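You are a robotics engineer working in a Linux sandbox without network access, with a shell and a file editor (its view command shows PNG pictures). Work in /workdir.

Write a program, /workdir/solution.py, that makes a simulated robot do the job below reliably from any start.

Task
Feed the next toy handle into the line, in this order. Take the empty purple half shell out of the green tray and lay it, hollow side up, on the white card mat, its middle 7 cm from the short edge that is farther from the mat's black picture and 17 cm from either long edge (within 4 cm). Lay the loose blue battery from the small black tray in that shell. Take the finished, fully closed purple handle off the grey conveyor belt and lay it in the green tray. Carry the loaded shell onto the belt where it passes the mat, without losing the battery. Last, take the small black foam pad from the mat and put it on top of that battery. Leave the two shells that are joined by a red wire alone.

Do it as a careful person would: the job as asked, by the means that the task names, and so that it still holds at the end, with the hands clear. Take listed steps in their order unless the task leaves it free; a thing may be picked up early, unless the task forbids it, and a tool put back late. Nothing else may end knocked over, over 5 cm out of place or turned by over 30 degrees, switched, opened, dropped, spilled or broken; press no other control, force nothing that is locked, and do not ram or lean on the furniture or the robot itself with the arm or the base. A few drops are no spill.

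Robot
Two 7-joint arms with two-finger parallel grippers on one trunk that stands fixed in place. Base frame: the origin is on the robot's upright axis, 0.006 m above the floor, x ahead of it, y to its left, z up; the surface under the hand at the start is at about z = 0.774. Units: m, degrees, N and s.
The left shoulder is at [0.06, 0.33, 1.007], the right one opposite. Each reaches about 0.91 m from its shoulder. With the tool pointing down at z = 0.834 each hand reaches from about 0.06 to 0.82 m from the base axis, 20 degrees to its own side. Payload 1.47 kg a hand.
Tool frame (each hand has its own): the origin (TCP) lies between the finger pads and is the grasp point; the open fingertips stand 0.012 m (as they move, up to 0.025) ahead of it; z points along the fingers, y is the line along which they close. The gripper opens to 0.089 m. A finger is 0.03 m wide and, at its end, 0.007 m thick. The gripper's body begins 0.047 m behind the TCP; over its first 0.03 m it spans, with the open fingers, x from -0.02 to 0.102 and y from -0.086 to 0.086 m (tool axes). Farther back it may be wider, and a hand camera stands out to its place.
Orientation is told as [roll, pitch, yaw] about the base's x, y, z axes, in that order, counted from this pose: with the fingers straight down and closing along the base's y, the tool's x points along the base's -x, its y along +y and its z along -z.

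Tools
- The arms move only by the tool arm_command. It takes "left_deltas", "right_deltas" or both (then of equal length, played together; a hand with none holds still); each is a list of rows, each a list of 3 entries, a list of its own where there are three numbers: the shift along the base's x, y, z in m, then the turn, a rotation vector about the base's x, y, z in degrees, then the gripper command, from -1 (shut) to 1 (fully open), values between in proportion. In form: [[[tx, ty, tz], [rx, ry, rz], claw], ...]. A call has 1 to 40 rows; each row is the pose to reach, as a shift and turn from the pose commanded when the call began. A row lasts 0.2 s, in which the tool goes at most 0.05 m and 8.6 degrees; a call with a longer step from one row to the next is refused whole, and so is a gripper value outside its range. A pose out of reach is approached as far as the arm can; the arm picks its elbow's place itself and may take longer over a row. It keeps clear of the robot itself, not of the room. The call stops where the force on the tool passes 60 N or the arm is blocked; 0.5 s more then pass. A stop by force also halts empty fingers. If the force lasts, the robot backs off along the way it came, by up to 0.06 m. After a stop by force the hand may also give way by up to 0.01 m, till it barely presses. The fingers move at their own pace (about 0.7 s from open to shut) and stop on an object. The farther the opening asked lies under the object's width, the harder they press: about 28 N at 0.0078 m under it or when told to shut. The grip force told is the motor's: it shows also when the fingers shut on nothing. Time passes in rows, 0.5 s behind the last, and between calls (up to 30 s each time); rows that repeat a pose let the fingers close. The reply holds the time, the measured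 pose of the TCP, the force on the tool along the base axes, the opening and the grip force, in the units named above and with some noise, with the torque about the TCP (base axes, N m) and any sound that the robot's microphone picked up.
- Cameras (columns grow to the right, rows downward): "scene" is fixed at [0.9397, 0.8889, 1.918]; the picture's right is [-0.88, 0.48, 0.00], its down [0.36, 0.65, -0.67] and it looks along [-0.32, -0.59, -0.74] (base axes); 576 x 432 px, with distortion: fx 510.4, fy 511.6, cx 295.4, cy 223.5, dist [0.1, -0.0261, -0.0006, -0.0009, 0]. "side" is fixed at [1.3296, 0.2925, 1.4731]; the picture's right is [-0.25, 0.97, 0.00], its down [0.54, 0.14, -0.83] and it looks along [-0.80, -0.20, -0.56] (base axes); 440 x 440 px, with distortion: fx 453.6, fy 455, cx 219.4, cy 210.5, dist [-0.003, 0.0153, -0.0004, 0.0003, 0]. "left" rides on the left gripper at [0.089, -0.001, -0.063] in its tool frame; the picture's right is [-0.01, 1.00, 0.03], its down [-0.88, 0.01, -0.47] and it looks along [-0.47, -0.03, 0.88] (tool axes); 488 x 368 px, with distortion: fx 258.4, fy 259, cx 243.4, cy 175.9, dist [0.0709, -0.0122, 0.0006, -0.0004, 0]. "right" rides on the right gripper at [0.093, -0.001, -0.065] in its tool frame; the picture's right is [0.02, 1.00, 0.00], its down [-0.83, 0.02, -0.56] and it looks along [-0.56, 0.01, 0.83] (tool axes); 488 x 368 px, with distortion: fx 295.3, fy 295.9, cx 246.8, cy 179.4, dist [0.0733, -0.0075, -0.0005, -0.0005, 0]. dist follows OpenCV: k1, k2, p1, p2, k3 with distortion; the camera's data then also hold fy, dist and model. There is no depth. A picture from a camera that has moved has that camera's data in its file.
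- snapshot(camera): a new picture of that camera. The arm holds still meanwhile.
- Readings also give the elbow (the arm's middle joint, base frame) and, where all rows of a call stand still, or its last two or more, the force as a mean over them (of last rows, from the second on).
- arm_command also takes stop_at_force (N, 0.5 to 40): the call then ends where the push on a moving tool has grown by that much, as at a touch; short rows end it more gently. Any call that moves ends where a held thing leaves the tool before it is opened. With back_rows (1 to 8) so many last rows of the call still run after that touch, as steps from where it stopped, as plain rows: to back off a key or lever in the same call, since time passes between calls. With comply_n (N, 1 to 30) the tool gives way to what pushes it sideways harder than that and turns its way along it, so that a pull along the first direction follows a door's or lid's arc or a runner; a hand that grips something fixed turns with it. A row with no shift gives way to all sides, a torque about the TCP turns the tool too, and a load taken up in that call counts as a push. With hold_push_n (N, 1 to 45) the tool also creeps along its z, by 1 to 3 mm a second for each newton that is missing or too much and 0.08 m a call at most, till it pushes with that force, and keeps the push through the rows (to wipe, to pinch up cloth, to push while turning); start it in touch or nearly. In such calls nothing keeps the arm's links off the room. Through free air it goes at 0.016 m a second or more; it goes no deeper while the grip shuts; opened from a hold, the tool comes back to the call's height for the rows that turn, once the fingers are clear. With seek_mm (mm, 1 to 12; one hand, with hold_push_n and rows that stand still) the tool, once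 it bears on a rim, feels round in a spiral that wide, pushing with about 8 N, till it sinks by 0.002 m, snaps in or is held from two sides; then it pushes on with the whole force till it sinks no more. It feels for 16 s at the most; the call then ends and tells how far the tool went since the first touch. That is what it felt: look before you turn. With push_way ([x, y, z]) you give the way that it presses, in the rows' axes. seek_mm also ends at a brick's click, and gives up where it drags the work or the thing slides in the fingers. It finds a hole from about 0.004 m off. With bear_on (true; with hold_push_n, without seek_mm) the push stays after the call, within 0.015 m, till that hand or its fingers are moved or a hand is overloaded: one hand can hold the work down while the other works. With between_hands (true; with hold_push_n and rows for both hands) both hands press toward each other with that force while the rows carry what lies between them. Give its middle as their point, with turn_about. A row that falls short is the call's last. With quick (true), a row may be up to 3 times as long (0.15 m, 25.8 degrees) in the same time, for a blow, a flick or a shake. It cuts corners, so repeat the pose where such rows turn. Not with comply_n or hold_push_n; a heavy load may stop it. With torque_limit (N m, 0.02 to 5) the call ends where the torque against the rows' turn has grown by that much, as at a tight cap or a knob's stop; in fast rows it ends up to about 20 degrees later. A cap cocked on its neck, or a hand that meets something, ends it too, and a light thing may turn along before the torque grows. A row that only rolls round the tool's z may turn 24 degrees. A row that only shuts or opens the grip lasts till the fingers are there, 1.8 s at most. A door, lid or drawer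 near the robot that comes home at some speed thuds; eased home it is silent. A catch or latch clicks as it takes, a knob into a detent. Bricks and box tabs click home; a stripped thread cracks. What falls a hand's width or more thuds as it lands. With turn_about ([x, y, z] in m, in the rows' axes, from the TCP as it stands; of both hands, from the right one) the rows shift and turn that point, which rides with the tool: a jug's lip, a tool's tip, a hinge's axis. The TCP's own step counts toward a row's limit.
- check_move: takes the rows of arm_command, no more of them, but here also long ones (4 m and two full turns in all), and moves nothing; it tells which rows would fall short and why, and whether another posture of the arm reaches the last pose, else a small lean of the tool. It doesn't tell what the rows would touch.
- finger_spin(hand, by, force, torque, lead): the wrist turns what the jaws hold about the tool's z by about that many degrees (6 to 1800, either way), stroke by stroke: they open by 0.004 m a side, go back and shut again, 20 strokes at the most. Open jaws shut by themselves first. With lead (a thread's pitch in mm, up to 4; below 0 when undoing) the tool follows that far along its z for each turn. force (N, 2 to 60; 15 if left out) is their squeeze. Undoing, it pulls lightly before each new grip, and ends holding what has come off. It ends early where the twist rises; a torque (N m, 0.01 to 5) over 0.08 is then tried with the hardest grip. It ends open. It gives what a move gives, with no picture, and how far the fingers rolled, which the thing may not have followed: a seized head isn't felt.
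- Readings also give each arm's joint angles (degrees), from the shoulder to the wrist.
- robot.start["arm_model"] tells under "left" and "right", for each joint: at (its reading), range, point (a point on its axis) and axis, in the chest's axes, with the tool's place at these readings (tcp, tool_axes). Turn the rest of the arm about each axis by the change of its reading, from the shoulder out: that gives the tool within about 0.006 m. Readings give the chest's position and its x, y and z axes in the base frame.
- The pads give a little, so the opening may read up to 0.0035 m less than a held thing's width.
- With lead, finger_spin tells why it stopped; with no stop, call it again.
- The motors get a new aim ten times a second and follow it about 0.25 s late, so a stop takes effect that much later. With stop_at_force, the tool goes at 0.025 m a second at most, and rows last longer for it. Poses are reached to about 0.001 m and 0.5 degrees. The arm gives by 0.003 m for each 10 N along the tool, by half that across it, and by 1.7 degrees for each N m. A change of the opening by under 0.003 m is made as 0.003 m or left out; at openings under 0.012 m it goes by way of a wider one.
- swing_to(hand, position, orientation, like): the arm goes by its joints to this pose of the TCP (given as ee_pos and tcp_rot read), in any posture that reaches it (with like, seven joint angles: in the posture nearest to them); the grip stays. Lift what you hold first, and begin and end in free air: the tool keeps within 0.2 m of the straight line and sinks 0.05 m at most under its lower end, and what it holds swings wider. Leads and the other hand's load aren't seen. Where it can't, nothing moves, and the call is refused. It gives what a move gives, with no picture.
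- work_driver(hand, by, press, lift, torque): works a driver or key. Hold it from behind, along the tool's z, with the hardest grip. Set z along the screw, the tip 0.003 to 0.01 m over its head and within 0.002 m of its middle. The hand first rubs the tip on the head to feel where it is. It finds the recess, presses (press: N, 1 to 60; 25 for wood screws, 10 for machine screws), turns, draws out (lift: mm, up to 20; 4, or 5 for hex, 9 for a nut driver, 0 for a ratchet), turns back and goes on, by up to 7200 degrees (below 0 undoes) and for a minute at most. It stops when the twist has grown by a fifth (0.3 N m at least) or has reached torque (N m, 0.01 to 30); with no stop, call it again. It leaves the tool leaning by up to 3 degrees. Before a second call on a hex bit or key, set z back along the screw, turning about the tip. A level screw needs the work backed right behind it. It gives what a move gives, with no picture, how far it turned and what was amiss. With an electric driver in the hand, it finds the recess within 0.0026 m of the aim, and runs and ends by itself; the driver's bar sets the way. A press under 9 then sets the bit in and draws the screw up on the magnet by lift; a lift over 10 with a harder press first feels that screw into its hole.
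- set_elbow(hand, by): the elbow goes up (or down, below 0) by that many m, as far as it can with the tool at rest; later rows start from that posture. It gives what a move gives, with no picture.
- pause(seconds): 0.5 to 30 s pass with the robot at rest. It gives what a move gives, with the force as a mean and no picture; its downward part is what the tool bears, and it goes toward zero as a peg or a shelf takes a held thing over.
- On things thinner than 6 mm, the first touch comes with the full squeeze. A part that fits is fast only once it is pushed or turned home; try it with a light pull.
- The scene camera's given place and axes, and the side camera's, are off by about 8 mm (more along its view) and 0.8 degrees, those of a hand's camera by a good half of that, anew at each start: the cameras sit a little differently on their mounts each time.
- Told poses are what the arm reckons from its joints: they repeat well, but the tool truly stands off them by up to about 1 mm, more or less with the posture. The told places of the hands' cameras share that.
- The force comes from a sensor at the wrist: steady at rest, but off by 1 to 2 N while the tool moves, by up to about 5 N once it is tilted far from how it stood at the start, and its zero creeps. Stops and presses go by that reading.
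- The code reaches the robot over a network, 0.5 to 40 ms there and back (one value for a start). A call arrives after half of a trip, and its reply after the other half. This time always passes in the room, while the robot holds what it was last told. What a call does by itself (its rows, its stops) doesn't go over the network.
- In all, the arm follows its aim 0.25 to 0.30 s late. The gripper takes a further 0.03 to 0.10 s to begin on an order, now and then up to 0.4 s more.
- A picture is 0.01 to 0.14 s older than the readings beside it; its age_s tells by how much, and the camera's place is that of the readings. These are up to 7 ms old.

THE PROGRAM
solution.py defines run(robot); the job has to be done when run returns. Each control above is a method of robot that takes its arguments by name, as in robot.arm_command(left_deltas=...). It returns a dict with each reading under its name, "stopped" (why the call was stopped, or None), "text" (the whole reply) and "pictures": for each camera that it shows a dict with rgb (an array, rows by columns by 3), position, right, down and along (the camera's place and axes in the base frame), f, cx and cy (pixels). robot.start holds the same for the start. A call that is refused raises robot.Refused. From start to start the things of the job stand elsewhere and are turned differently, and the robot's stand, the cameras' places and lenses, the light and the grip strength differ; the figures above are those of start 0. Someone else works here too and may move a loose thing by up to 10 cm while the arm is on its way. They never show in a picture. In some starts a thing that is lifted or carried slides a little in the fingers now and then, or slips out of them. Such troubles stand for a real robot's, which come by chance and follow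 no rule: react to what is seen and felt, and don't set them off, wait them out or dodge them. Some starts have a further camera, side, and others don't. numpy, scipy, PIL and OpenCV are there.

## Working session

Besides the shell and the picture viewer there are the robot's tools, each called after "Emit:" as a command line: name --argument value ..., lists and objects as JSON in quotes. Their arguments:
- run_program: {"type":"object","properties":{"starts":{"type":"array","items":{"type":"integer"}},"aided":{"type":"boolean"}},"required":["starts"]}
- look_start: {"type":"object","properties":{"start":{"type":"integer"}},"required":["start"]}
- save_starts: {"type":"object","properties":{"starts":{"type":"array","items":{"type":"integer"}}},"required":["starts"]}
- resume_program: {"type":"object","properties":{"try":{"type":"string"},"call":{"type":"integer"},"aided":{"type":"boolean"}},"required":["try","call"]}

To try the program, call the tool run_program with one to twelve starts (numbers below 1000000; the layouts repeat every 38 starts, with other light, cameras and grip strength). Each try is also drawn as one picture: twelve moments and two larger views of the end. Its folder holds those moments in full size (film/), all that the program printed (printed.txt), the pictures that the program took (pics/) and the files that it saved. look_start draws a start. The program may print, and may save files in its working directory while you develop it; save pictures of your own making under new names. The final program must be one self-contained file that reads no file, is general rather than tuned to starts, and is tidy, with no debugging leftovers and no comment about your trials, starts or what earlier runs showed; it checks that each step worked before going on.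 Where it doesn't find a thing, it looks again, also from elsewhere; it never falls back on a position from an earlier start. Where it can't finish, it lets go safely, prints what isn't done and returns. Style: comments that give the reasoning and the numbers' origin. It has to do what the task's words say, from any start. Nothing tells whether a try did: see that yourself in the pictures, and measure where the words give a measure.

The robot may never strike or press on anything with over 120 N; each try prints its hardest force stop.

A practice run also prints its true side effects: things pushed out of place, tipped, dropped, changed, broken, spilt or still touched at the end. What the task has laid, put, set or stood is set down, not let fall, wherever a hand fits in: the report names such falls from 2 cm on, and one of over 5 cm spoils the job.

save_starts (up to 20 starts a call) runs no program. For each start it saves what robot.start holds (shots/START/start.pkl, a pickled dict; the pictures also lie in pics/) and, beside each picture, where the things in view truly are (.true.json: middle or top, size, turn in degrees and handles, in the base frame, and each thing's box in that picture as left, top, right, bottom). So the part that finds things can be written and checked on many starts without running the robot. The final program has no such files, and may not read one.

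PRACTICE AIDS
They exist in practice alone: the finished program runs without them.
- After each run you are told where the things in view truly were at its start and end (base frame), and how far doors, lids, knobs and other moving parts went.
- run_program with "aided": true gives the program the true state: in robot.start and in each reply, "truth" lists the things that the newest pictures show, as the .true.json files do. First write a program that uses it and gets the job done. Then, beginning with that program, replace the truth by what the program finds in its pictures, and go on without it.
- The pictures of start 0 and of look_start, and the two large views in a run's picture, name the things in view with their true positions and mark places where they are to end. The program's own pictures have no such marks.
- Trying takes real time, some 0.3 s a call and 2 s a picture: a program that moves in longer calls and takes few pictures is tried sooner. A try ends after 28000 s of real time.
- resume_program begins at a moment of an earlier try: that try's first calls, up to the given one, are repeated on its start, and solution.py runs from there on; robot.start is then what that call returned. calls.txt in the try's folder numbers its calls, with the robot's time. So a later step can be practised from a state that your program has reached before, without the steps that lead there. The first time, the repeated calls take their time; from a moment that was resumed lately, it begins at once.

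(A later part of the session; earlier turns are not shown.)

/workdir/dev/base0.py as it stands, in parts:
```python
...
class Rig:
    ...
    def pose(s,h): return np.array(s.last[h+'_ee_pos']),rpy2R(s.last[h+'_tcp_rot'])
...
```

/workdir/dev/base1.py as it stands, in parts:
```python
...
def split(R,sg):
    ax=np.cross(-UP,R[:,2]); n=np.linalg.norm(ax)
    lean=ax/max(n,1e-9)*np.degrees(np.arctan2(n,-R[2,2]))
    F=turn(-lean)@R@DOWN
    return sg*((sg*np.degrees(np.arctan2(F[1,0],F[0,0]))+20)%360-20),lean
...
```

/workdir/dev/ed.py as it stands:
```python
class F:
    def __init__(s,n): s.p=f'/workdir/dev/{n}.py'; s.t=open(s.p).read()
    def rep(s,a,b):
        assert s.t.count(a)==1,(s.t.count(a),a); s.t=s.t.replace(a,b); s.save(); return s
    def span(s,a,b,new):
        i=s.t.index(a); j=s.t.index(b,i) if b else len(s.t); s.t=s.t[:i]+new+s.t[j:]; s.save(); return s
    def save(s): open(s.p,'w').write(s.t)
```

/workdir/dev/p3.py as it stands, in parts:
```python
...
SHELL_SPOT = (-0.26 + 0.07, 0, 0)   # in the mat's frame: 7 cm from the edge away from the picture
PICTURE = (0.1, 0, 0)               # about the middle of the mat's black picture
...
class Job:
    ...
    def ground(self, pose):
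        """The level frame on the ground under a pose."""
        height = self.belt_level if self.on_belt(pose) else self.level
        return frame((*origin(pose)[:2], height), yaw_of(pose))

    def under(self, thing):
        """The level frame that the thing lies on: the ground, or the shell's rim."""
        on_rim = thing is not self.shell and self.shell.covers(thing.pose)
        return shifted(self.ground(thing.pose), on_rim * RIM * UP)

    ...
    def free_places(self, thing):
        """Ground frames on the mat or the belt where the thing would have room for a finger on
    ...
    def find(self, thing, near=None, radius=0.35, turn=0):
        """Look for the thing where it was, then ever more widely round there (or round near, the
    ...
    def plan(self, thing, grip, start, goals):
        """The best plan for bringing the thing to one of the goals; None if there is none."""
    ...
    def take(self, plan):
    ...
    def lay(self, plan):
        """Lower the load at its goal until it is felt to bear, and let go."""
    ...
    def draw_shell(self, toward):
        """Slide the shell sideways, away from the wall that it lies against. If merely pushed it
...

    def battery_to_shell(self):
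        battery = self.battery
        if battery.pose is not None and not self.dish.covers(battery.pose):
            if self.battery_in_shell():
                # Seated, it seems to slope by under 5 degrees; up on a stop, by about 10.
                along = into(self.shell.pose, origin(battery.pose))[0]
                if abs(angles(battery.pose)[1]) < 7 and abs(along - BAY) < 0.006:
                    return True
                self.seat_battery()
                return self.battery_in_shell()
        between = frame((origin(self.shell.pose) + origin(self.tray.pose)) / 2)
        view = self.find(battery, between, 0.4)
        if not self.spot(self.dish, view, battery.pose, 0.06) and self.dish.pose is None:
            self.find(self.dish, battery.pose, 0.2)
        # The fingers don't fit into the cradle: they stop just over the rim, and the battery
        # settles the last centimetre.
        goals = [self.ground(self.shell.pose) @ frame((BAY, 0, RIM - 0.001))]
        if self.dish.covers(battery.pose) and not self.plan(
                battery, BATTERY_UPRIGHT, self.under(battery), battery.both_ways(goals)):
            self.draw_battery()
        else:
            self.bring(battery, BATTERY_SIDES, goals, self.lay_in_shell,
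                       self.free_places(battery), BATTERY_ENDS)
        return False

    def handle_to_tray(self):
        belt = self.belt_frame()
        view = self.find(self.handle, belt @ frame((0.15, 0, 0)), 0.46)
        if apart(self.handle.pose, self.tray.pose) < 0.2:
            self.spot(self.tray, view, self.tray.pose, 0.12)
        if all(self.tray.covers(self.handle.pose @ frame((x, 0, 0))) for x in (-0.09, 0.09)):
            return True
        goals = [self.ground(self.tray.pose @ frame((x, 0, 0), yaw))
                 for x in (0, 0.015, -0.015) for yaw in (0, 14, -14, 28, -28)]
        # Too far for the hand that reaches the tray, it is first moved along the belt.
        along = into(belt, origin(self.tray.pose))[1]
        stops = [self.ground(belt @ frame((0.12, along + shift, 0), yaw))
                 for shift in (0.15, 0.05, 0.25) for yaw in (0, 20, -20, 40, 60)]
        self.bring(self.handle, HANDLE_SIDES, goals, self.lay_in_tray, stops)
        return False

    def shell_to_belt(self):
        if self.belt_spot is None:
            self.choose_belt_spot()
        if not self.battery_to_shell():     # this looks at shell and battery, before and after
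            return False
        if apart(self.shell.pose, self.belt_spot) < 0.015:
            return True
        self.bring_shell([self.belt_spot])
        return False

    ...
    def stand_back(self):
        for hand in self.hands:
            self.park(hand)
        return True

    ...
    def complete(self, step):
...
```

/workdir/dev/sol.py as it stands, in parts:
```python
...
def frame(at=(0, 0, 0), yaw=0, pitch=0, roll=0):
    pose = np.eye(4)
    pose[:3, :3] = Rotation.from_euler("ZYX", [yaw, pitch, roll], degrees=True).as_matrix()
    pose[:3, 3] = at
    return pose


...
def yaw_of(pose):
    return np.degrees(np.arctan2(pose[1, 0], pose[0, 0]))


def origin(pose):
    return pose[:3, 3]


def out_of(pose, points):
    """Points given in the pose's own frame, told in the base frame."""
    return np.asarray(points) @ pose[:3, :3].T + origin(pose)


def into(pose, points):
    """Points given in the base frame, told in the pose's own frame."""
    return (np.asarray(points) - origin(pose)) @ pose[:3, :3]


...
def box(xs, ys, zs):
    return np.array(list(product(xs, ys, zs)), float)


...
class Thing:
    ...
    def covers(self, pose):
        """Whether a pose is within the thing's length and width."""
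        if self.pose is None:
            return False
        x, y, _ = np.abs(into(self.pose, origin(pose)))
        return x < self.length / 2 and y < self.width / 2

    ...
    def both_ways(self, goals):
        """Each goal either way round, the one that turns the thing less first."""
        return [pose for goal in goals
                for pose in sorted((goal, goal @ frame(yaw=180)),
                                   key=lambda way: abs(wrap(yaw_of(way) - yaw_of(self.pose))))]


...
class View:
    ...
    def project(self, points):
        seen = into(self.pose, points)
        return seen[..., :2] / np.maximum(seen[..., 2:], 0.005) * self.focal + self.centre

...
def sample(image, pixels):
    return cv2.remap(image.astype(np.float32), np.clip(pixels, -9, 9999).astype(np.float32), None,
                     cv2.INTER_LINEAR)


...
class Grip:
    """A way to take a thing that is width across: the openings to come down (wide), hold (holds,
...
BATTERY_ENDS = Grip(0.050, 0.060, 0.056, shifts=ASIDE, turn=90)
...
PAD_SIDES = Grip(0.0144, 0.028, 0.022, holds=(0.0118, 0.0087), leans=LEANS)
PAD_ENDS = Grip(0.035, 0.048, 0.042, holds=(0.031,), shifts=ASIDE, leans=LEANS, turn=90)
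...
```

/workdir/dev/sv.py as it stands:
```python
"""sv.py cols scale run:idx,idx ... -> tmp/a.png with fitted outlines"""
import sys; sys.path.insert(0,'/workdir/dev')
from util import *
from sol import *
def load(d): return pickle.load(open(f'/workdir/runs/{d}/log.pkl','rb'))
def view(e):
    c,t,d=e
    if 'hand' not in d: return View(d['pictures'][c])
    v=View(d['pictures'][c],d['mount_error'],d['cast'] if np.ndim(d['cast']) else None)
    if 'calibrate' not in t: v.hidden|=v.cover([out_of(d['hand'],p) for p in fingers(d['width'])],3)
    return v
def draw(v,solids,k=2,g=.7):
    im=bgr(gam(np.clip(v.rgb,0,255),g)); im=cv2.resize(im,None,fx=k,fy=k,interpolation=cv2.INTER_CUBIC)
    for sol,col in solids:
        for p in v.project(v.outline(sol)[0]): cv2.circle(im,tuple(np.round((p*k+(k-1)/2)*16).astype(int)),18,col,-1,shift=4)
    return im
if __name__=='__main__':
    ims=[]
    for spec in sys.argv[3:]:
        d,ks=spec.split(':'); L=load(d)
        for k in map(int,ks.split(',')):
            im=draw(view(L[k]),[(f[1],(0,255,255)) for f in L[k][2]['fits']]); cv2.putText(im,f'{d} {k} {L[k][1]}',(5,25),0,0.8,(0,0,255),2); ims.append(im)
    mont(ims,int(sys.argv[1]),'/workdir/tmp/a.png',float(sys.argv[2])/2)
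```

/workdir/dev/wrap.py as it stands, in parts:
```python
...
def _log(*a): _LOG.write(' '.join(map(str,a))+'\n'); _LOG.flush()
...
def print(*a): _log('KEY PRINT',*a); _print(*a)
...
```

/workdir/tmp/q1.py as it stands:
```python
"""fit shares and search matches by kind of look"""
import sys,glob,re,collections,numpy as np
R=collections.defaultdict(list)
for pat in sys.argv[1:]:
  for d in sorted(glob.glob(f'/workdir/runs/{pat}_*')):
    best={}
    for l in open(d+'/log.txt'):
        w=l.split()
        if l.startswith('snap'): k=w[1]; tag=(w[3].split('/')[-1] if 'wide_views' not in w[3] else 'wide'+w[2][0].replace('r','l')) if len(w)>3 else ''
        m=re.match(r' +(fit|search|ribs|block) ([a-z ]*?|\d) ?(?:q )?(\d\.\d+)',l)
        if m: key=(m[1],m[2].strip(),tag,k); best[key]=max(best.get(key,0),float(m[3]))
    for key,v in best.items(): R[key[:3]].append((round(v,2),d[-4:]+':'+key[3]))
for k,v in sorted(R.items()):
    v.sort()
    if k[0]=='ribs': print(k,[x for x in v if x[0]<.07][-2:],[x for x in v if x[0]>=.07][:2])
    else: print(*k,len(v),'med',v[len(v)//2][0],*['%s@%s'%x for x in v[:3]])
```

Emit:
run_program --starts '[3832,3833,3834,3835]' --aided true

```text
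start 3832: the program ran to its end; ended at 390 s after 257 calls; force stops 0; side effects: none; picture: runs/035_start3832/film.png
truly, at the start (base frame, m): spare back shell middle [0.518, -0.268, 0.787], turned -90.0 degrees; card mat top [0.514, 0.212, 0.779], turned -94.0 degrees; spare battery middle [0.492, -0.099, 0.787], turned 119.0 degrees; finished handle number eleven middle [0.85, 0.049, 0.794], turned -67.0 degrees; shell tray top [0.504, -0.327, 0.78], turned -90.0 degrees; conveyor belt top [0.834, 0.134, 0.777], turned -96.0 degrees; foam pad middle [0.567, 0.3, 0.785]; shell tray middle [0.504, -0.327, 0.8], turned -90.0 degrees; toy handle number one minus button middle [0.492, 0.138, 0.801], slid to -0.0 (shut 0.0, open 0.001); toy handle number one plus button middle [0.505, 0.138, 0.801], slid to -0.0 (shut 0.0, open 0.001); start button middle [0.472, -0.488, 0.845], slid to -0.0 (shut 0.0, open 0.004); toy handle number one mode button middle [0.519, 0.137, 0.802], slid to -0.0 (shut 0.0, open 0.001); toy handle number one power button middle [0.534, 0.137, 0.802], slid to -0.0 (shut 0.0, open 0.001); front shell middle [0.512, 0.138, 0.791], turned -91.0 degrees; battery lead middle [0.49, 0.16, 0.789]; wire tool rest middle [0.515, -0.186, 0.805], turned -94.0 degrees
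truly, at the end (base frame, m): spare back shell middle [0.816, 0.192, 0.784], turned -94.0 degrees; card mat top [0.514, 0.212, 0.779], turned -94.0 degrees; spare battery middle [0.828, 0.192, 0.786], turned 86.0 degrees; finished handle number eleven middle [0.508, -0.318, 0.797], turned -90.0 degrees; shell tray top [0.504, -0.327, 0.78], turned -90.0 degrees; conveyor belt top [0.834, 0.134, 0.777], turned -96.0 degrees; foam pad middle [0.829, 0.194, 0.799]; main switch middle [0.453, -0.682, 0.851], turned to 45.0 degrees (shut -45.0, open 45.0); direction switch middle [0.458, -0.632, 0.851], turned to -30.0 degrees (shut -30.0, open 30.0); speed dial middle [0.463, -0.582, 0.851], turned to 0.0 degrees (shut -90.0, open 90.0); emergency stop knob middle [0.504, -0.682, 0.861], slid to 0.0 (shut 0.0, open 0.008); crumpled wad of tape middle [0.413, 0.495, 0.831], turned -24.0 degrees; stop button middle [0.468, -0.528, 0.845], slid to -0.0 (shut 0.0, open 0.004); reset button middle [0.516, -0.567, 0.845], slid to -0.0 (shut 0.0, open 0.004); start button middle [0.472, -0.488, 0.845], slid to -0.0 (shut 0.0, open 0.004); flat strip of tape middle [0.412, 0.467, 0.78], turned -111.0 degrees
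truly, parts that move: toy handle number one minus button slides from 0 (shut) to 1 (open) mm: -0 at the start, -0 to -0 on the way, -0 at the end; toy handle number one plus button slides from 0 (shut) to 1 (open) mm: -0 at the start, -0 to -0 on the way, -0 at the end; start button slides from 0 (shut) to 4 (open) mm: -0 at the start, -0 to -0 on the way, -0 at the end; toy handle number one mode button slides from 0 (shut) to 1 (open) mm: -0 at the start, -0 to -0 on the way, -0 at the end; toy handle number one power button slides from 0 (shut) to 1 (open) mm: -0 at the start, -0 to -0 on the way, -0 at the end; stop button slides from 0 (shut) to 4 (open) mm: -0 at the start, -0 to -0 on the way, -0 at the end; reset button slides from 0 (shut) to 4 (open) mm: -0 at the start, -0 to -0 on the way, -0 at the end; speed dial turns from -90 (shut) to 90 (open) degrees: 0 at the start, 0 to 0 on the way, 0 at the end
Trying again: the shell isn't where it was seen
Trying again: no hand can get at the battery
Trying again: the battery slipped out of the fingers
Trying again: the handle isn't where it was seen
Trying again: the handle slipped out of the fingers
Trying again: the pad isn't where it was seen
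All steps are done.

start 3833: the program ran to its end; ended at 358 s after 245 calls; force stops 0; side effects: none; picture: runs/035_start3833/film.png
truly, at the start (base frame, m): spare back shell middle [0.349, -0.348, 0.799], turned 88.0 degrees; card mat top [0.426, 0.268, 0.791], turned -91.0 degrees; spare battery middle [0.407, -0.04, 0.798], turned -76.0 degrees; finished handle number eleven middle [0.762, 0.114, 0.805], turned -59.0 degrees; shell tray top [0.365, -0.29, 0.791], turned 88.0 degrees; conveyor belt top [0.748, 0.204, 0.788], turned -93.0 degrees; foam pad middle [0.474, 0.359, 0.796]; wire tool rest middle [0.45, -0.134, 0.816], turned -98.0 degrees; shell tray middle [0.365, -0.29, 0.812], turned 88.0 degrees; small parts tray middle [0.42, -0.044, 0.798], turned -94.0 degrees; toy handle number one minus button middle [0.406, 0.193, 0.812], slid to -0.0 (shut 0.0, open 0.001); toy handle number one plus button middle [0.42, 0.193, 0.812], slid to -0.0 (shut 0.0, open 0.001); toy handle number one mode button middle [0.433, 0.194, 0.813], slid to -0.0 (shut 0.0, open 0.001); toy handle number one power button middle [0.448, 0.194, 0.814], slid to -0.0 (shut 0.0, open 0.001); front shell middle [0.426, 0.193, 0.802], turned -88.0 degrees; start button middle [0.412, -0.433, 0.857], slid to -0.0 (shut 0.0, open 0.004)
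truly, at the end (base frame, m): spare back shell middle [0.725, 0.212, 0.796], turned 179.0 degrees; card mat top [0.426, 0.268, 0.791], turned -91.0 degrees; spare battery middle [0.725, 0.202, 0.797], turned -2.0 degrees; finished handle number eleven middle [0.37, -0.292, 0.808], turned -91.0 degrees; shell tray top [0.365, -0.292, 0.791], turned 88.0 degrees; conveyor belt top [0.748, 0.204, 0.788], turned -93.0 degrees; foam pad middle [0.727, 0.195, 0.81]; main switch middle [0.401, -0.628, 0.862], turned to 45.0 degrees (shut -45.0, open 45.0); crumpled wad of tape middle [0.312, 0.547, 0.842], turned -21.0 degrees; direction switch middle [0.404, -0.578, 0.862], turned to -30.0 degrees (shut -30.0, open 30.0); emergency stop knob middle [0.452, -0.626, 0.872], slid to 0.0 (shut 0.0, open 0.008); speed dial middle [0.407, -0.528, 0.862], turned to 0.0 degrees (shut -90.0, open 90.0); flat strip of tape middle [0.312, 0.519, 0.791], turned -108.0 degrees; stop button middle [0.41, -0.473, 0.857], slid to -0.0 (shut 0.0, open 0.004); reset button middle [0.459, -0.511, 0.857], slid to -0.0 (shut 0.0, open 0.004); foam tray middle [0.457, 0.659, 0.815], turned -90.0 degrees
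truly, parts that move: toy handle number one minus button slides from 0 (shut) to 1 (open) mm: -0 at the start, -0 to -0 on the way, -0 at the end; toy handle number one plus button slides from 0 (shut) to 1 (open) mm: -0 at the start, -0 to -0 on the way, -0 at the end; toy handle number one mode button slides from 0 (shut) to 1 (open) mm: -0 at the start, -0 to -0 on the way, -0 at the end; toy handle number one power button slides from 0 (shut) to 1 (open) mm: -0 at the start, -0 to -0 on the way, -0 at the end; start button slides from 0 (shut) to 4 (open) mm: -0 at the start, -0 to -0 on the way, -0 at the end; stop button slides from 0 (shut) to 4 (open) mm: -0 at the start, -0 to -0 on the way, -0 at the end; reset button slides from 0 (shut) to 4 (open) mm: -0 at the start, -0 to -0 on the way, -0 at the end; main switch turns from -45 (shut) to 45 (open) degrees: 45 at the start, 45 to 45 on the way, 45 at the end
Trying again: no hand can get at the shell
Trying again: the shell slipped out of the fingers
Trying again: the battery isn't where it was seen
Trying again: the handle isn't where it was seen
Trying again: the shell slipped out of the fingers
Trying again: the pad isn't where it was seen
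All steps are done.

start 3834: the program ran to its end; ended at 383 s after 273 calls; force stops 0; side effects: none; picture: runs/035_start3834/film.png
truly, at the start (base frame, m): spare back shell middle [0.491, -0.221, 0.794], turned -91.0 degrees; card mat top [0.386, 0.275, 0.786], turned -82.0 degrees; spare battery middle [0.412, -0.031, 0.793], turned -60.0 degrees; finished handle number eleven middle [0.74, 0.159, 0.8], turned -60.0 degrees; shell tray top [0.476, -0.279, 0.786], turned -91.0 degrees; conveyor belt top [0.714, 0.261, 0.783], turned -84.0 degrees; foam pad middle [0.42, 0.372, 0.792]; wire tool rest middle [0.468, -0.124, 0.811], turned -78.0 degrees; toy handle number one power button middle [0.42, 0.205, 0.809], slid to -0.0 (shut 0.0, open 0.001); toy handle number one mode button middle [0.405, 0.202, 0.808], slid to -0.0 (shut 0.0, open 0.001); toy handle number one plus button middle [0.392, 0.2, 0.808], slid to -0.0 (shut 0.0, open 0.001); shell tray middle [0.476, -0.279, 0.807], turned -91.0 degrees; toy handle number one minus button middle [0.379, 0.197, 0.807], slid to -0.0 (shut 0.0, open 0.001); small parts tray middle [0.435, -0.038, 0.793], turned -83.0 degrees; front shell middle [0.398, 0.201, 0.797], turned -79.0 degrees; battery middle [0.408, 0.248, 0.797], turned -75.0 degrees
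truly, at the end (base frame, m): spare back shell middle [0.71, 0.266, 0.791], turned 7.0 degrees; card mat top [0.386, 0.275, 0.786], turned -82.0 degrees; spare battery middle [0.708, 0.275, 0.793], turned 7.0 degrees; finished handle number eleven middle [0.48, -0.281, 0.803], turned -105.0 degrees; shell tray top [0.476, -0.279, 0.786], turned -91.0 degrees; conveyor belt top [0.714, 0.261, 0.783], turned -84.0 degrees; foam pad middle [0.706, 0.28, 0.805]; crumpled wad of tape middle [0.231, 0.533, 0.837], turned -12.0 degrees; round parts dish middle [0.34, 0.787, 0.843], turned -84.0 degrees; foam tray middle [0.356, 0.666, 0.81], turned -81.0 degrees; main switch middle [0.501, -0.614, 0.857], turned to 45.0 degrees (shut -45.0, open 45.0); direction switch middle [0.496, -0.564, 0.857], turned to -30.0 degrees (shut -30.0, open 30.0); flat strip of tape middle [0.235, 0.505, 0.786], turned -99.0 degrees; speed dial middle [0.491, -0.514, 0.857], turned to 0.0 degrees (shut -90.0, open 90.0); emergency stop knob middle [0.551, -0.604, 0.868], slid to 0.0 (shut 0.0, open 0.008); stop button middle [0.486, -0.46, 0.852], slid to -0.0 (shut 0.0, open 0.004)
truly, parts that move: toy handle number one power button slides from 0 (shut) to 1 (open) mm: -0 at the start, -0 to -0 on the way, -0 at the end; toy handle number one mode button slides from 0 (shut) to 1 (open) mm: -0 at the start, -0 to -0 on the way, -0 at the end; toy handle number one plus button slides from 0 (shut) to 1 (open) mm: -0 at the start, -0 to -0 on the way, -0 at the end; toy handle number one minus button slides from 0 (shut) to 1 (open) mm: -0 at the start, -0 to -0 on the way, -0 at the end; start button slides from 0 (shut) to 4 (open) mm: -0 at the start, -0 to -0 on the way, -0 at the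 end; stop button slides from 0 (shut) to 4 (open) mm: -0 at the start, -0 to -0 on the way, -0 at the end; main switch turns from -45 (shut) to 45 (open) degrees: 45 at the start, 45 to 45 on the way, 45 at the end; direction switch turns from -30 (shut) to 30 (open) degrees: -30 at the start, -30 to -30 on the way, -30 at the end
Trying again: the shell isn't where it was seen
Trying again: the battery isn't where it was seen
Trying again: the battery slipped out of the fingers
Trying again: the handle isn't where it was seen
Trying again: the shell slipped out of the fingers
Trying again: the pad isn't where it was seen
Trying again: the pad slipped out of the fingers
All steps are done.

start 3835: the program ran to its end; ended at 413 s after 278 calls; force stops 0; side effects: none; picture: runs/035_start3835/film.png
truly, at the start (base frame, m): spare back shell middle [0.365, -0.327, 0.786], turned 99.0 degrees; card mat top [0.415, 0.307, 0.778], turned -84.0 degrees; spare battery middle [0.439, -0.015, 0.785], turned 73.0 degrees; finished handle number eleven middle [0.776, 0.201, 0.792], turned -69.0 degrees; shell tray top [0.37, -0.267, 0.778], turned 99.0 degrees; conveyor belt top [0.743, 0.287, 0.775], turned -85.0 degrees; foam pad middle [0.451, 0.403, 0.784]; wire tool rest middle [0.484, -0.093, 0.803], turned -75.0 degrees; shell tray middle [0.37, -0.267, 0.799], turned 99.0 degrees; small parts tray middle [0.463, -0.012, 0.785], turned -85.0 degrees; start button middle [0.497, -0.39, 0.844], slid to -0.0 (shut 0.0, open 0.004); toy handle number one minus button middle [0.406, 0.229, 0.799], slid to -0.0 (shut 0.0, open 0.001); toy handle number one plus button middle [0.419, 0.232, 0.8], slid to -0.0 (shut 0.0, open 0.001); toy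 handle number one mode button middle [0.432, 0.234, 0.8], slid to -0.0 (shut 0.0, open 0.001); toy handle number one power button middle [0.447, 0.236, 0.801], slid to -0.0 (shut 0.0, open 0.001); stop button middle [0.501, -0.43, 0.844], slid to -0.0 (shut 0.0, open 0.004)
truly, at the end (base frame, m): spare back shell middle [0.735, 0.343, 0.783], turned -173.0 degrees; card mat top [0.415, 0.307, 0.778], turned -84.0 degrees; spare battery middle [0.737, 0.333, 0.785], turned -173.0 degrees; finished handle number eleven middle [0.373, -0.267, 0.795], turned -81.0 degrees; shell tray top [0.37, -0.268, 0.778], turned 99.0 degrees; conveyor belt top [0.743, 0.287, 0.775], turned -85.0 degrees; foam pad middle [0.739, 0.329, 0.797]; crumpled wad of tape middle [0.265, 0.567, 0.829], turned -13.0 degrees; foam tray middle [0.392, 0.698, 0.802], turned -82.0 degrees; round parts dish middle [0.379, 0.82, 0.835], turned -85.0 degrees; flat strip of tape middle [0.268, 0.539, 0.778], turned -100.0 degrees; main switch middle [0.513, -0.584, 0.849], turned to 45.0 degrees (shut -45.0, open 45.0); direction switch middle [0.509, -0.534, 0.849], turned to -30.0 degrees (shut -30.0, open 30.0); speed dial middle [0.505, -0.484, 0.849], turned to 0.0 degrees (shut -90.0, open 90.0); emergency stop knob middle [0.563, -0.575, 0.86], slid to 0.0 (shut 0.0, open 0.008); stop button middle [0.501, -0.43, 0.844], slid to -0.0 (shut 0.0, open 0.004)
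truly, parts that move: start button slides from 0 (shut) to 4 (open) mm: -0 at the start, -0 to -0 on the way, -0 at the end; toy handle number one minus button slides from 0 (shut) to 1 (open) mm: -0 at the start, -0 to -0 on the way, -0 at the end; toy handle number one plus button slides from 0 (shut) to 1 (open) mm: -0 at the start, -0 to -0 on the way, -0 at the end; toy handle number one mode button slides from 0 (shut) to 1 (open) mm: -0 at the start, -0 to -0 on the way, -0 at the end; toy handle number one power button slides from 0 (shut) to 1 (open) mm: -0 at the start, -0 to -0 on the way, -0 at the end; stop button slides from 0 (shut) to 4 (open) mm: -0 at the start, -0 to -0 on the way, -0 at the end; speed dial turns from -90 (shut) to 90 (open) degrees: 0 at the start, 0 to 0 on the way, 0 at the end; main switch turns from -45 (shut) to 45 (open) degrees: 45 at the start, 45 to 45 on the way, 45 at the end
Trying again: the shell isn't where it was seen
Trying again: the shell slipped out of the fingers
Trying again: the battery isn't where it was seen
Trying again: the handle isn't where it was seen
Trying again: the handle slipped out of the fingers
Trying again: the pad isn't where it was seen
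Trying again: the pad slipped out of the fingers
All steps are done.
```

```bash
cd /workdir && dev/key "" 30 | grep -v -e "isn't where" -e "slipped out" | sed -E 's/KEY (INJECT|PRINT)//; s/ \[.*\]$//' | awk '/^==|END/{printf "\n%s\n",$0;next}{printf "%s; ",$0}'
```

```text
== 035_start3832: survey:T@66 shell_to_:T@120 battery_t:T@195 handle_to:T@270 shell_to_:T@321 pad_to_ba:T@383 stand_bac:T@389 
75: move shell 0.054; 138: move battery 0.048; 141: Trying again: no hand can get at the battery; 180: slip battery; 241: move handle 0.096; 273: slip handle; 359: move pad 0.013; 
415:KEY END shell

== 035_start3833: survey:T@65 shell_to_:T@131 battery_t:T@187 handle_to:T@232 shell_to_:T@299 pad_to_ba:T@352 stand_bac:T@357 
77: move shell 0.073; 80: Trying again: no hand can get at the shell; 121: slip shell; 162: move battery 0.1; 173: move black tray 0.043; 247: move handle 0.041; 311: slip shell; 356: move pad 0.036; 
410:KEY END shell

== 035_start3834: survey:T@62 shell_to_:T@114 battery_t:T@180 handle_to:T@223 shell_to_:T@288 pad_to_ba:T@377 stand_bac:T@383 
75: move shell 0.015; 138: move battery 0.016; 178: slip battery; 236: move handle 0.04; 301: slip shell; 346: move pad 0.045; 378: slip pad; 
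443:KEY END shell

== 035_start3835: survey:T@68 shell_to_:T@147 battery_t:T@195 handle_to:T@262 shell_to_:T@308 pad_to_ba:T@408 stand_bac:T@413 
79: move shell 0.015; 125: slip shell; 164: move battery 0.062; 227: move handle 0.079; 256: slip handle; 341: move pad 0.088; 378: slip pad; 
443:KEY END shell
```

```bash
cd /workdir/dev && cat > x4.py <<'EOF'
def _run(robot):
    j=Job(robot); _J[0]=j; j.complete(j.survey); j.complete(j.shell_to_mat); M=j.mat.pose
    def put(t,grip,goal):
        p=j.plan(t,grip,j.under(t),t.both_ways([j.ground(goal)])); j.take(p); j.lay(p); _log('KEY PUT',t.name)
    W=into(M,j.wired)
    # shell up against the wired pair
    w=j.wired; j.wired=np.zeros((0,3))
    for _ in range(2): j.draw_shell(M@frame((W[np.abs(W[:,1])<.05,0].min()-.018,0,0))); j.wired=w; j.find(j.shell)
    _log('KEY shell at',into(M,origin(j.shell.pose)),W.min(0)); j.complete(j.shell_to_mat)
    # battery beside the shell
    b=j.bring; j.bring=lambda t,g,*a: put(t,g,j.shell.pose@frame((0,.05,0)))
    while j.battery.pose is None or j.dish.covers(j.battery.pose): j.battery_to_shell()
    j.bring=b; j.find(j.battery); S=j.shell.pose; j.shell.pose=None
    put(j.battery,Grip(.05,.06,.056,shifts=(.012*np.sign(into(j.battery.pose,origin(S))[1])*-1,),turn=90),frame(out_of(S,(0,.0275,0)),yaw_of(j.battery.pose))); j.shell.pose=S
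    for n in('battery_to_shell','handle_to_tray','shell_to_belt'): j.complete(getattr(j,n))
    j.find(j.pad,M@frame(PICTURE),.25); j.wired=np.zeros((0,3))
    put(j.pad,PAD_ENDS,M@frame((W[np.abs(W[:,1])<.03,0].max()+.017,0,0),97)); j.wired=w; j.pad.pose=None
    j.complete(j.pad_to_battery)
    put(j.pad,PAD_SIDES,M@frame((.1,.11,0),90)); j.find(j.pad); put(j.pad,PAD_ENDS,M@frame((.17,0,0),90)); j.pad.pose=None
    j.complete(j.pad_to_battery); j.stand_back()
EOF
./mk wrap x4
```

```text
1270 dev/sol.py
```

Emit:
run_program --starts '[3836,3837]' --aided true

```text
start 3836: the program ran to its end; ended at 976 s after 643 calls; force stops 0; side effects: none; picture: runs/036_start3836/film.png
truly, at the start (base frame, m): spare back shell middle [0.333, -0.238, 0.784], turned -85.0 degrees; card mat top [0.399, 0.266, 0.776], turned -89.0 degrees; spare battery middle [0.395, -0.038, 0.783], turned 88.0 degrees; finished handle number eleven middle [0.749, 0.123, 0.79], turned -57.0 degrees; shell tray top [0.324, -0.297, 0.776], turned -85.0 degrees; conveyor belt top [0.723, 0.215, 0.773], turned -91.0 degrees; foam pad middle [0.444, 0.358, 0.781]; wire tool rest middle [0.434, -0.14, 0.801], turned -91.0 degrees; small parts tray middle [0.426, -0.051, 0.783], turned -93.0 degrees; shell tray middle [0.324, -0.297, 0.797], turned -85.0 degrees; toy handle number one minus button middle [0.383, 0.19, 0.797], slid to -0.0 (shut 0.0, open 0.001); toy handle number one plus button middle [0.396, 0.191, 0.797], slid to -0.0 (shut 0.0, open 0.001); toy handle number one mode button middle [0.409, 0.192, 0.798], slid to -0.0 (shut 0.0, open 0.001); toy handle number one power button middle [0.425, 0.193, 0.799], slid to -0.0 (shut 0.0, open 0.001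); front shell middle [0.402, 0.191, 0.787], turned -86.0 degrees; battery lead middle [0.379, 0.212, 0.786]
truly, at the end (base frame, m): spare back shell middle [0.723, 0.221, 0.781], turned -179.0 degrees; card mat top [0.399, 0.266, 0.776], turned -89.0 degrees; spare battery middle [0.723, 0.21, 0.782], turned 1.0 degrees; finished handle number eleven middle [0.33, -0.337, 0.793], turned 86.0 degrees; shell tray top [0.324, -0.297, 0.776], turned -85.0 degrees; conveyor belt top [0.723, 0.215, 0.773], turned -91.0 degrees; foam pad middle [0.281, 0.498, 0.782]; main switch middle [0.413, -0.63, 0.847], turned to 45.0 degrees (shut -45.0, open 45.0); crumpled wad of tape middle [0.274, 0.539, 0.827], turned -19.0 degrees; direction switch middle [0.413, -0.58, 0.847], turned to -30.0 degrees (shut -30.0, open 30.0); emergency stop knob middle [0.464, -0.626, 0.857], slid to 0.0 (shut 0.0, open 0.008); speed dial middle [0.414, -0.53, 0.847], turned to 0.0 degrees (shut -90.0, open 90.0); round parts dish middle [0.411, 0.78, 0.832], turned -91.0 degrees; foam tray middle [0.413, 0.658, 0.8], turned -88.0 degrees; stop button middle [0.415, -0.475, 0.842], slid to -0.0 (shut 0.0, open 0.004); flat strip of tape middle [0.275, 0.511, 0.776], turned -106.0 degrees
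truly, parts that move: toy handle number one minus button slides from 0 (shut) to 1 (open) mm: -0 at the start, -0 to -0 on the way, -0 at the end; toy handle number one plus button slides from 0 (shut) to 1 (open) mm: -0 at the start, -0 to -0 on the way, -0 at the end; toy handle number one mode button slides from 0 (shut) to 1 (open) mm: -0 at the start, -0 to -0 on the way, -0 at the end; toy handle number one power button slides from 0 (shut) to 1 (open) mm: -0 at the start, -0 to -0 on the way, -0 at the end; start button slides from 0 (shut) to 4 (open) mm: -0 at the start, -0 to -0 on the way, -0 at the end; stop button slides from 0 (shut) to 4 (open) mm: -0 at the start, -0 to -0 on the way, -0 at the end; reset button slides from 0 (shut) to 4 (open) mm: -0 at the start, -0 to -0 on the way, -0 at the end; main switch turns from -45 (shut) to 45 (open) degrees: 45 at the start, 45 to 45 on the way, 45 at the end
Trying again: the fingers didn't close on the pad
Trying again: the fingers didn't close on the pad
Trying again: the right arm was held up
Trying again: the pad is nowhere to be seen
Trying again: the fingers didn't close on the pad
Trying again: the pad is nowhere to be seen

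start 3837: the program crashed; ended at 570 s after 388 calls; force stops 0; side effects: none; picture: runs/036_start3837/film.png
truly, at the start (base frame, m): spare back shell middle [0.314, -0.321, 0.794], turned 93.0 degrees; card mat top [0.35, 0.297, 0.786], turned -87.0 degrees; spare battery middle [0.349, -0.011, 0.793], turned 116.0 degrees; finished handle number eleven middle [0.706, 0.169, 0.8], turned -60.0 degrees; shell tray top [0.326, -0.262, 0.786], turned 93.0 degrees; conveyor belt top [0.676, 0.255, 0.783], turned -89.0 degrees; foam pad middle [0.392, 0.39, 0.792]; wire tool rest middle [0.395, -0.099, 0.811], turned -87.0 degrees; shell tray middle [0.326, -0.262, 0.807], turned 93.0 degrees; small parts tray middle [0.379, -0.017, 0.793], turned -90.0 degrees; start button middle [0.386, -0.404, 0.852], slid to -0.0 (shut 0.0, open 0.004); toy handle number one power button middle [0.378, 0.224, 0.809], slid to -0.0 (shut 0.0, open 0.001); toy handle number one mode button middle [0.362, 0.223, 0.808], slid to -0.0 (shut 0.0, open 0.001); toy handle number one plus button middle [0.349, 0.222, 0.808], slid to -0.0 (shut 0.0, open 0.001); toy handle number one minus button middle [0.336, 0.22, 0.807], slid to -0.0 (shut 0.0, open 0.001); front shell middle [0.355, 0.222, 0.797], turned -84.0 degrees
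truly, at the end (base frame, m): spare back shell middle [0.673, 0.259, 0.791], turned -178.0 degrees; card mat top [0.35, 0.297, 0.786], turned -87.0 degrees; spare battery middle [0.673, 0.248, 0.793], turned 2.0 degrees; finished handle number eleven middle [0.33, -0.262, 0.803], turned -87.0 degrees; shell tray top [0.326, -0.262, 0.786], turned 93.0 degrees; conveyor belt top [0.676, 0.255, 0.783], turned -89.0 degrees; foam pad middle [0.675, 0.243, 0.805]; main switch middle [0.389, -0.599, 0.857], turned to 45.0 degrees (shut -45.0, open 45.0); direction switch middle [0.388, -0.549, 0.857], turned to -30.0 degrees (shut -30.0, open 30.0); emergency stop knob middle [0.44, -0.593, 0.868], slid to 0.0 (shut 0.0, open 0.008); speed dial middle [0.388, -0.499, 0.857], turned to 0.0 degrees (shut -90.0, open 90.0); stop button middle [0.387, -0.444, 0.852], slid to -0.0 (shut 0.0, open 0.004); reset button middle [0.438, -0.478, 0.852], slid to -0.0 (shut 0.0, open 0.004); start button middle [0.386, -0.404, 0.852], slid to -0.0 (shut 0.0, open 0.004); padded hammer middle [0.395, 0.491, 0.803], turned 1.0 degrees; toy handle number one power button middle [0.377, 0.228, 0.809], slid to -0.0 (shut 0.0, open 0.001)
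truly, parts that move: start button slides from 0 (shut) to 4 (open) mm: -0 at the start, -0 to -0 on the way, -0 at the end; toy handle number one power button slides from 0 (shut) to 1 (open) mm: -0 at the start, -0 to -0 on the way, -0 at the end; toy handle number one mode button slides from 0 (shut) to 1 (open) mm: -0 at the start, -0 to -0 on the way, -0 at the end; toy handle number one plus button slides from 0 (shut) to 1 (open) mm: -0 at the start, -0 to -0 on the way, -0 at the end; toy handle number one minus button slides from 0 (shut) to 1 (open) mm: -0 at the start, -0 to -0 on the way, -0 at the end; stop button slides from 0 (shut) to 4 (open) mm: -0 at the start, -0 to -0 on the way, -0 at the end; reset button slides from 0 (shut) to 4 (open) mm: -0 at the start, -0 to -0 on the way, -0 at the end; main switch turns from -45 (shut) to 45 (open) degrees: 45 at the start, 45 to 45 on the way, 45 at the end
Trying again: the fingers didn't close on the shell
Trying again: no hand can get at the shell
Trying again: the fingers didn't close on the shell
Trying again: no hand can get at the shell
Trying again: the fingers didn't close on the shell
Traceback (most recent call last):
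  File "solution.py", line 1347, in run
    try: s=_Spy(robot); _T0.update(_T); _run(s); _judge(s)
                                        ~~~~^^^
  File "solution.py", line 1368, in _run
    put(j.pad,PAD_SIDES,M@frame((.1,.11,0),90)); j.find(j.pad); put(j.pad,PAD_ENDS,M@frame((.17,0,0),90)); j.pad.pose=None
    ~~~^^^^^^^^^^^^^^^^^^^^^^^^^^^^^^^^^^^^^^^^
  File "solution.py", line 1353, in put
    p=j.plan(t,grip,j.under(t),t.both_ways([j.ground(goal)])); j.take(p); j.lay(p); _log('KEY PUT',t.name)
                                                               ~~~~~~^^^
  File "solution.py", line 941, in take
    thing, grip, hand = plan[:3]
                        ~~~~^^^^
TypeError: 'NoneType' object is not subscriptable
```

```bash
cd /workdir && dev/key "" 30; for d in runs/036*; do grep -e '^snap.*hover' $d/log.txt | awk '{printf "%s:%s ",$2,$4}' | sed 's/\/hover//g'; echo; done
```

```text
== 036_start3836: survey:T@65 shell_to_:T@122 shell_to_:T@182 battery_t:T@294 handle_to:T@324 shell_to_:T@369 pad_to_ba:T@481 pad_to_ba:F@969 
155:KEY shell at [-0.1146 -0.0004  0.0169] [-0.086 -0.09   0.015]
221:KEY PUT battery
241:KEY PUT battery
428:KEY PUT pad
514:KEY PUT pad
544:KEY PUT pad
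563:KEY PRINT Trying again: the fingers didn't close on the pad
622:KEY PRINT Trying again: the fingers didn't close on the pad
688:  right hand out of reach, approached as far as the arm canrow 17 (row 17: the arm would meet the other arm; short by 0.019 m and 2.0 degrees)
689:KEY PRINT Trying again: the right arm was held up
764:KEY PRINT Trying again: the pad is nowhere to be seen
821:KEY PRINT Trying again: the fingers didn't close on the pad
886:KEY PRINT Trying again: the pad is nowhere to be seen
935:KEY END shell [-6  0 17] 2 bat [11  0 -8] 2 pad [-284 -437   -8] None handle [  6 -41 -26]
== 036_start3837: survey:T@66 shell_to_:T@128 shell_to_:T@237 battery_t:T@380 handle_to:T@418 shell_to_:T@461 pad_to_ba:T@569 
159:KEY shell at [-0.116   0.0016  0.0166] [-0.086 -0.09   0.015]
172:KEY PRINT Trying again: the fingers didn't close on the shell
179:KEY PRINT Trying again: no hand can get at the shell
192:KEY PRINT Trying again: the fingers didn't close on the shell
199:KEY PRINT Trying again: no hand can get at the shell
212:KEY PRINT Trying again: the fingers didn't close on the shell
301:KEY PUT battery
322:KEY PUT battery
503:KEY PUT pad
573:KEY Traceback (most recent call last):
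581:    p=j.plan(t,grip,j.under(t),t.both_ways([j.ground(goal)])); j.take(p); j.lay(p); _log('KEY PUT',t.name)
11:shell_to_mat/bring_shell/draw_shell 13:shell_to_mat/bring_shell/take 15:draw_shell 17:draw_shell 20:shell_to_mat/bring_shell/take 24:battery_to_shell/draw_battery 26:battery_to_shell/take 28:take 31:battery_to_shell/bring/take 34:battery_to_shell/bring/take 39:handle_to_tray/bring/take 43:shell_to_belt/bring_shell/take 52:take 56:pad_to_battery/bring/take 60:pad_to_battery/bring/take 63:take 66:take 70:pad_to_battery/bring/take 74:pad_to_battery/bring/take 78:pad_to_battery/bring/take 82:pad_to_battery/bring/take 129:pad_to_battery/bring/take 156:pad_to_battery/bring/take 
11:shell_to_mat/bring_shell/draw_shell 13:shell_to_mat/bring_shell/take 15:draw_shell 17:draw_shell 20:shell_to_mat/bring_shell/take 23:shell_to_mat/bring_shell/take 26:shell_to_mat/bring_shell/take 28:shell_to_mat/bring_shell/draw_shell 32:battery_to_shell/draw_battery 34:battery_to_shell/draw_battery 36:battery_to_shell/take 38:take 41:battery_to_shell/bring/take 44:battery_to_shell/bring/take 49:handle_to_tray/bring/take 53:shell_to_belt/bring_shell/take 58:take 62:pad_to_battery/bring/take 66:pad_to_battery/bring/take 
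```

```bash
cd /workdir && sed -n 545,625p runs/036_start3836/log.txt | grep -e snap -e block -e KEY -e TOUCH -e LIES| sed -E 's/ q \[[^]]*\]//; s/, / /g; s/ +/ /g; s/\b0\././g; s/pad_to_battery.//' | cut -c1-100 | tr '\n' ';'; python3 dev/sv.py 3 .9 036_start3836:70,74,78,80,81,82
```

```text
snap 67 left find/wide_views/look; block 1 .49 [.401 .438] .29 [.453 .311] .29 [.409 .486];snap 68 left find/look;snap 69 left find/spot_pad/look; block 2 .41 [.399 .438] .17 [.448 .321] .16 [.457 .333];snap 70 left bring/take/hover; block 1 .52 [.4 .438]; l 568.8 n 10 [.3984 .4379 .8215] [0 0 0] w .0276 .0 F [.3 .1 .0] T TOUCH;KEY PRINT Trying again: the fingers didn't close on the pad;snap 71 left pad_on_shell/find/look; block 1 .19 [.609 .118] .17 [.68 .195] .17 [.622 .129]; LIES pad_on_shell False;snap 72 left find/look;snap 73 left find/spot_pad/look; block 2 .38 [.399 .438] .20 [.446 .321] .17 [.387 .32 ];snap 74 left bring/take/hover; block 1 .30 [.399 .439] .16 [.376 .414]; l 598.0 n 13 [.3996 .4981 .8007] [90 0 0] w .0308 .7 F [.1 -.1 1.1] T TOUCH;snap 75 left pad_on_shell/find/look; block 1 .21 [.609 .118] .18 [.621 .103] .17 [.679 .182]; LIES pad_on_shell False;snap 76 left find/look;snap 77 left find/spot_pad/look; block 2 .36 [.4 .498] .20 [.453 .436] .15 [.456 .375];snap 78 left bring/take/hover; block 1 .41 [.404 .496] .25 [.36 .497]; l 623.2 n 10 [.4 .4973 .8204] [0 0 0] w .028 .0 F [.0 .8 -.2] T TOUCH;KEY PRINT Trying again: the fingers didn't close on the pad;
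```

View /workdir/tmp/a.png

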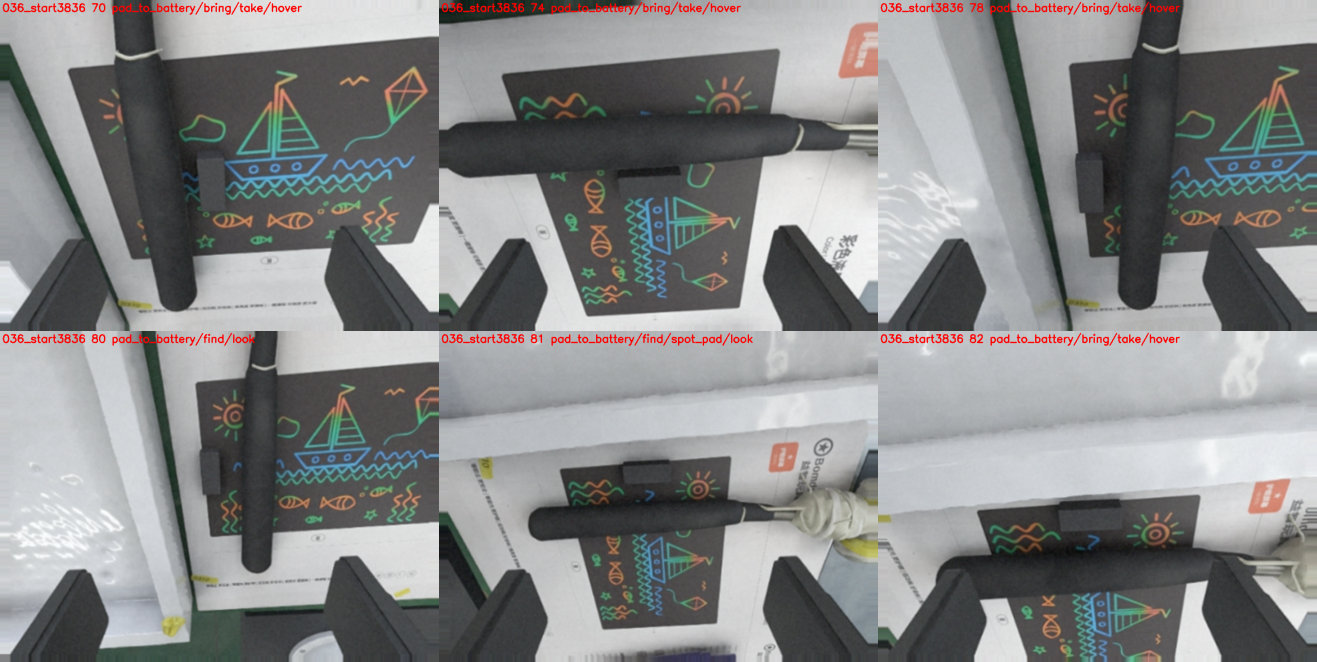

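```bash
cd /workdir/dev && python3 - <<'EOF'
from ed import F
F('p3').span('''    def free_places(self, thing):''','''            corners = [place @''','''    def free_places(self, thing, near):
        """Ground frames on the mat or the belt where the thing would have room for a finger on
        either side, the nearest first."""
        near, obstacles = self.ground(near), self.obstacles(thing)
        for shift in sorted(box((0, -0.06, 0.06, -0.12, 0.12), np.arange(-0.12, 0.13, 0.01), (0,)),
                            key=np.linalg.norm):
            place = self.ground(near @ frame(shift))
''').rep("next(self.free_places(shell), goals[0])","next(self.free_places(shell, shell.pose), goals[0])"
).rep("self.free_places(battery), BATTERY_ENDS","self.free_places(battery, self.mat_spot()), BATTERY_ENDS"
).rep("self.free_places(self.pad), PAD_ENDS","self.free_places(self.pad, self.mat_spot()), PAD_ENDS"
).rep("        spot = self.ground(self.mat.pose @ frame(SHELL_SPOT, 90))\n","        spot = self.mat_spot()\n"
).rep('''    def under(self, thing):''','''    def mat_spot(self):
        """Where the shell is to be loaded, with x across the mat."""
        return self.ground(self.mat.pose @ frame(SHELL_SPOT, 90))

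    def under(self, thing):''').rep('''        plan, thing.snags = self.plan(thing, grip, start, goals), []
''','''        thing.snags = []
        plan = self.plan(thing, grip, start, goals)
''')
EOF
./mk wrap; grep -n -A12 "def bring(" p3.py
```

```text
1275 dev/sol.py
359:    def bring(self, thing, grip, goals, lay, stops=(), stop_grip=None):
360-        """Take the thing and lay it at one of the goals, either way round. Where no one grasp
361-        does for both ends, it is laid at one of the stops, from which the next round goes on."""
362-        start, goals = self.under(thing), thing.both_ways(goals)
363-        plan = self.plan(thing, grip, start, goals)
364-        if not plan:
365-            stops = islice((stop for stop in stops if self.plan(thing, grip, stop, goals)), 15)
366-            plan = self.last_plan(thing, stop_grip or grip, start, thing.both_ways(stops))
367-            lay = self.lay
368-        self.take(plan)
369-        lay(plan)
370-
371-    def bring_shell(self, goals):
```

```bash
cd /workdir && python3 tmp/q1.py 029 032 033 035 | cut -c1-130; cat > tmp/r1.py <<'EOF'
"""ribbed margins, with extra blur"""
import sys,glob; sys.path.insert(0,'/workdir/dev')
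from sv import *
def rib(view,pose):
    lines = box(np.arange(-0.07, 0.04, 0.001), (-0.011, -0.009, -0.007, 0.007, 0.009, 0.011), (0,))
    light = sample(view.light, view.project(out_of(pose, lines))[None]).reshape(-1, 2, 3).mean(2)
    return np.abs(2 * light[3:-3] - light[:-6] - light[6:]).mean(axis=0).min()
R={'shell':[],'handle':[]}
for d in sorted(glob.glob('/workdir/runs/0[123][0-9]_*')):
    if not glob.glob(d+'/log.pkl') or int(d.split('/')[-1][:3])<17: continue
    for k,e in enumerate(load(d.split('/')[-1])):
        c,tag,x=e
        if not tag.endswith('look') or 'hand' not in x: continue
        for n in R:
            F=[f for f in x['fits'] if f[0]==n and f[2]>.7]
            if F and tag.startswith({'shell':'shell_to_mat','handle':'handle'}[n]):
                P=max(F,key=lambda f:f[2])[3]
                if n=='handle' or P[1,3]>-.05: R[n].append((round(float(rib(view(e),P)),3),d[-4:],k))
for n,v in R.items(): v.sort(); print(n,len(v),v[:5],v[len(v)//2],v[-5:])
EOF
python3 tmp/r1.py
```

```text
block 1 hover 25 med 0.52 0.26@3827:33 0.29@3834:44 0.33@3823:31
block 1 look 22 med 0.26 0.16@3833:48 0.17@3832:46 0.18@3813:35
block 1 widel 20 med 0.59 0.41@3834:41 0.44@3827:30 0.45@3823:28
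block 2 look 27 med 0.61 0.36@3834:47 0.41@3827:32 0.41@3832:48
fit battery home_in 21 med 0.87 0.65@3824:21 0.66@3813:20 0.66@3818:18
fit battery hover 62 med 0.96 0@3833:23 0@3835:22 0.1@3834:19
fit battery look 152 med 0.97 0@3812:20 0@3812:23 0@3812:26
fit black tray look 64 med 0.87 0.11@3815:28 0.14@3815:25 0.15@3815:31
fit fingertips calibrate 55 med 0.7 0.41@3824:20 0.42@3824:12 0.43@3824:14
fit green tray home_in 21 med 0.96 0.79@3813:25 0.79@3819:25 0.86@3814:25
fit green tray look 98 med 0.97 0.66@3816:8 0.8@3812:26 0.83@3814:8
fit handle hover 27 med 0.96 0@3832:31 0@3834:31 0@3835:31
fit handle look 50 med 0.98 0.86@3832:38 0.92@3822:28 0.94@3821:23
fit mat look 55 med 0.86 0.76@3832:3 0.76@3834:3 0.78@3826:3
fit pad look 26 med 0.98 0@3833:48 0.16@3832:46 0.33@3835:46
fit shell home_in 41 med 0.96 0.7@3818:33 0.74@3817:34 0.82@3812:34
fit shell hover 74 med 0.78 0@3832:11 0.09@3834:11 0.1@3835:12
fit shell look 190 med 0.94 0.71@3821:12 0.76@3826:10 0.78@3825:10
('ribs', '', 'look') [(0.03, '3827:26'), (0.03, '3835:30')] [(0.11, '3815:14'), (0.12, '3815:14')]
search battery look 133 med 0.6 0.43@3827:21 0.44@3814:21 0.44@3824:22
search battery widel 23 med 0.52 0.46@3822:15 0.46@3826:15 0.46@3827:15
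search black tray look 64 med 0.72 0.32@3833:20 0.38@3818:16 0.42@3815:40
search black tray widel 1 med 0.77 0.77@3833:21
search green tray look 99 med 0.78 0.28@3835:17 0.56@3813:12 0.66@3816:8
search green tray wides 23 med 0.58 0.42@3812:7 0.45@3814:7 0.48@3835:7
search handle look 50 med 0.67 0.57@3814:26 0.58@3817:26 0.59@3813:26
search handle wides 21 med 0.79 0.56@3821:22 0.6@3818:21 0.69@3817:22
search mat look 55 med 0.66 0.61@3817:3 0.62@3834:5 0.63@3816:5
search mat wides 24 med 0.65 0.59@3814:2 0.62@3822:2 0.63@3813:2
search shell look 190 med 0.81 0.61@3814:35 0.63@3833:11 0.66@3813:12
search shell widel 23 med 0.78 0.64@3814:9 0.65@3818:9 0.69@3812:9
shell 73 [(0.105, 'rt30', 14), (0.108, '3815', 14), (0.12, '3815', 14), (0.123, 'rt37', 14), (0.127, '2012', 14)] (0.173, '3809', 14) [(0.222, '3803', 14), (0.222, '3812', 14), (0.228, '1004', 14), (0.231, '3832', 16), (0.238, '3808', 14)]
handle 143 [(0.005, '2010', 31), (0.007, '2010', 35), (0.008, '1001', 23), (0.008, '2010', 27), (0.008, '2010', 33)] (0.019, '3830', 29) [(0.034, 'rt35', 21), (0.035, '2006', 26), (0.036, '2006', 23), (0.036, '3804', 26), (0.04, '2007', 23)]
```

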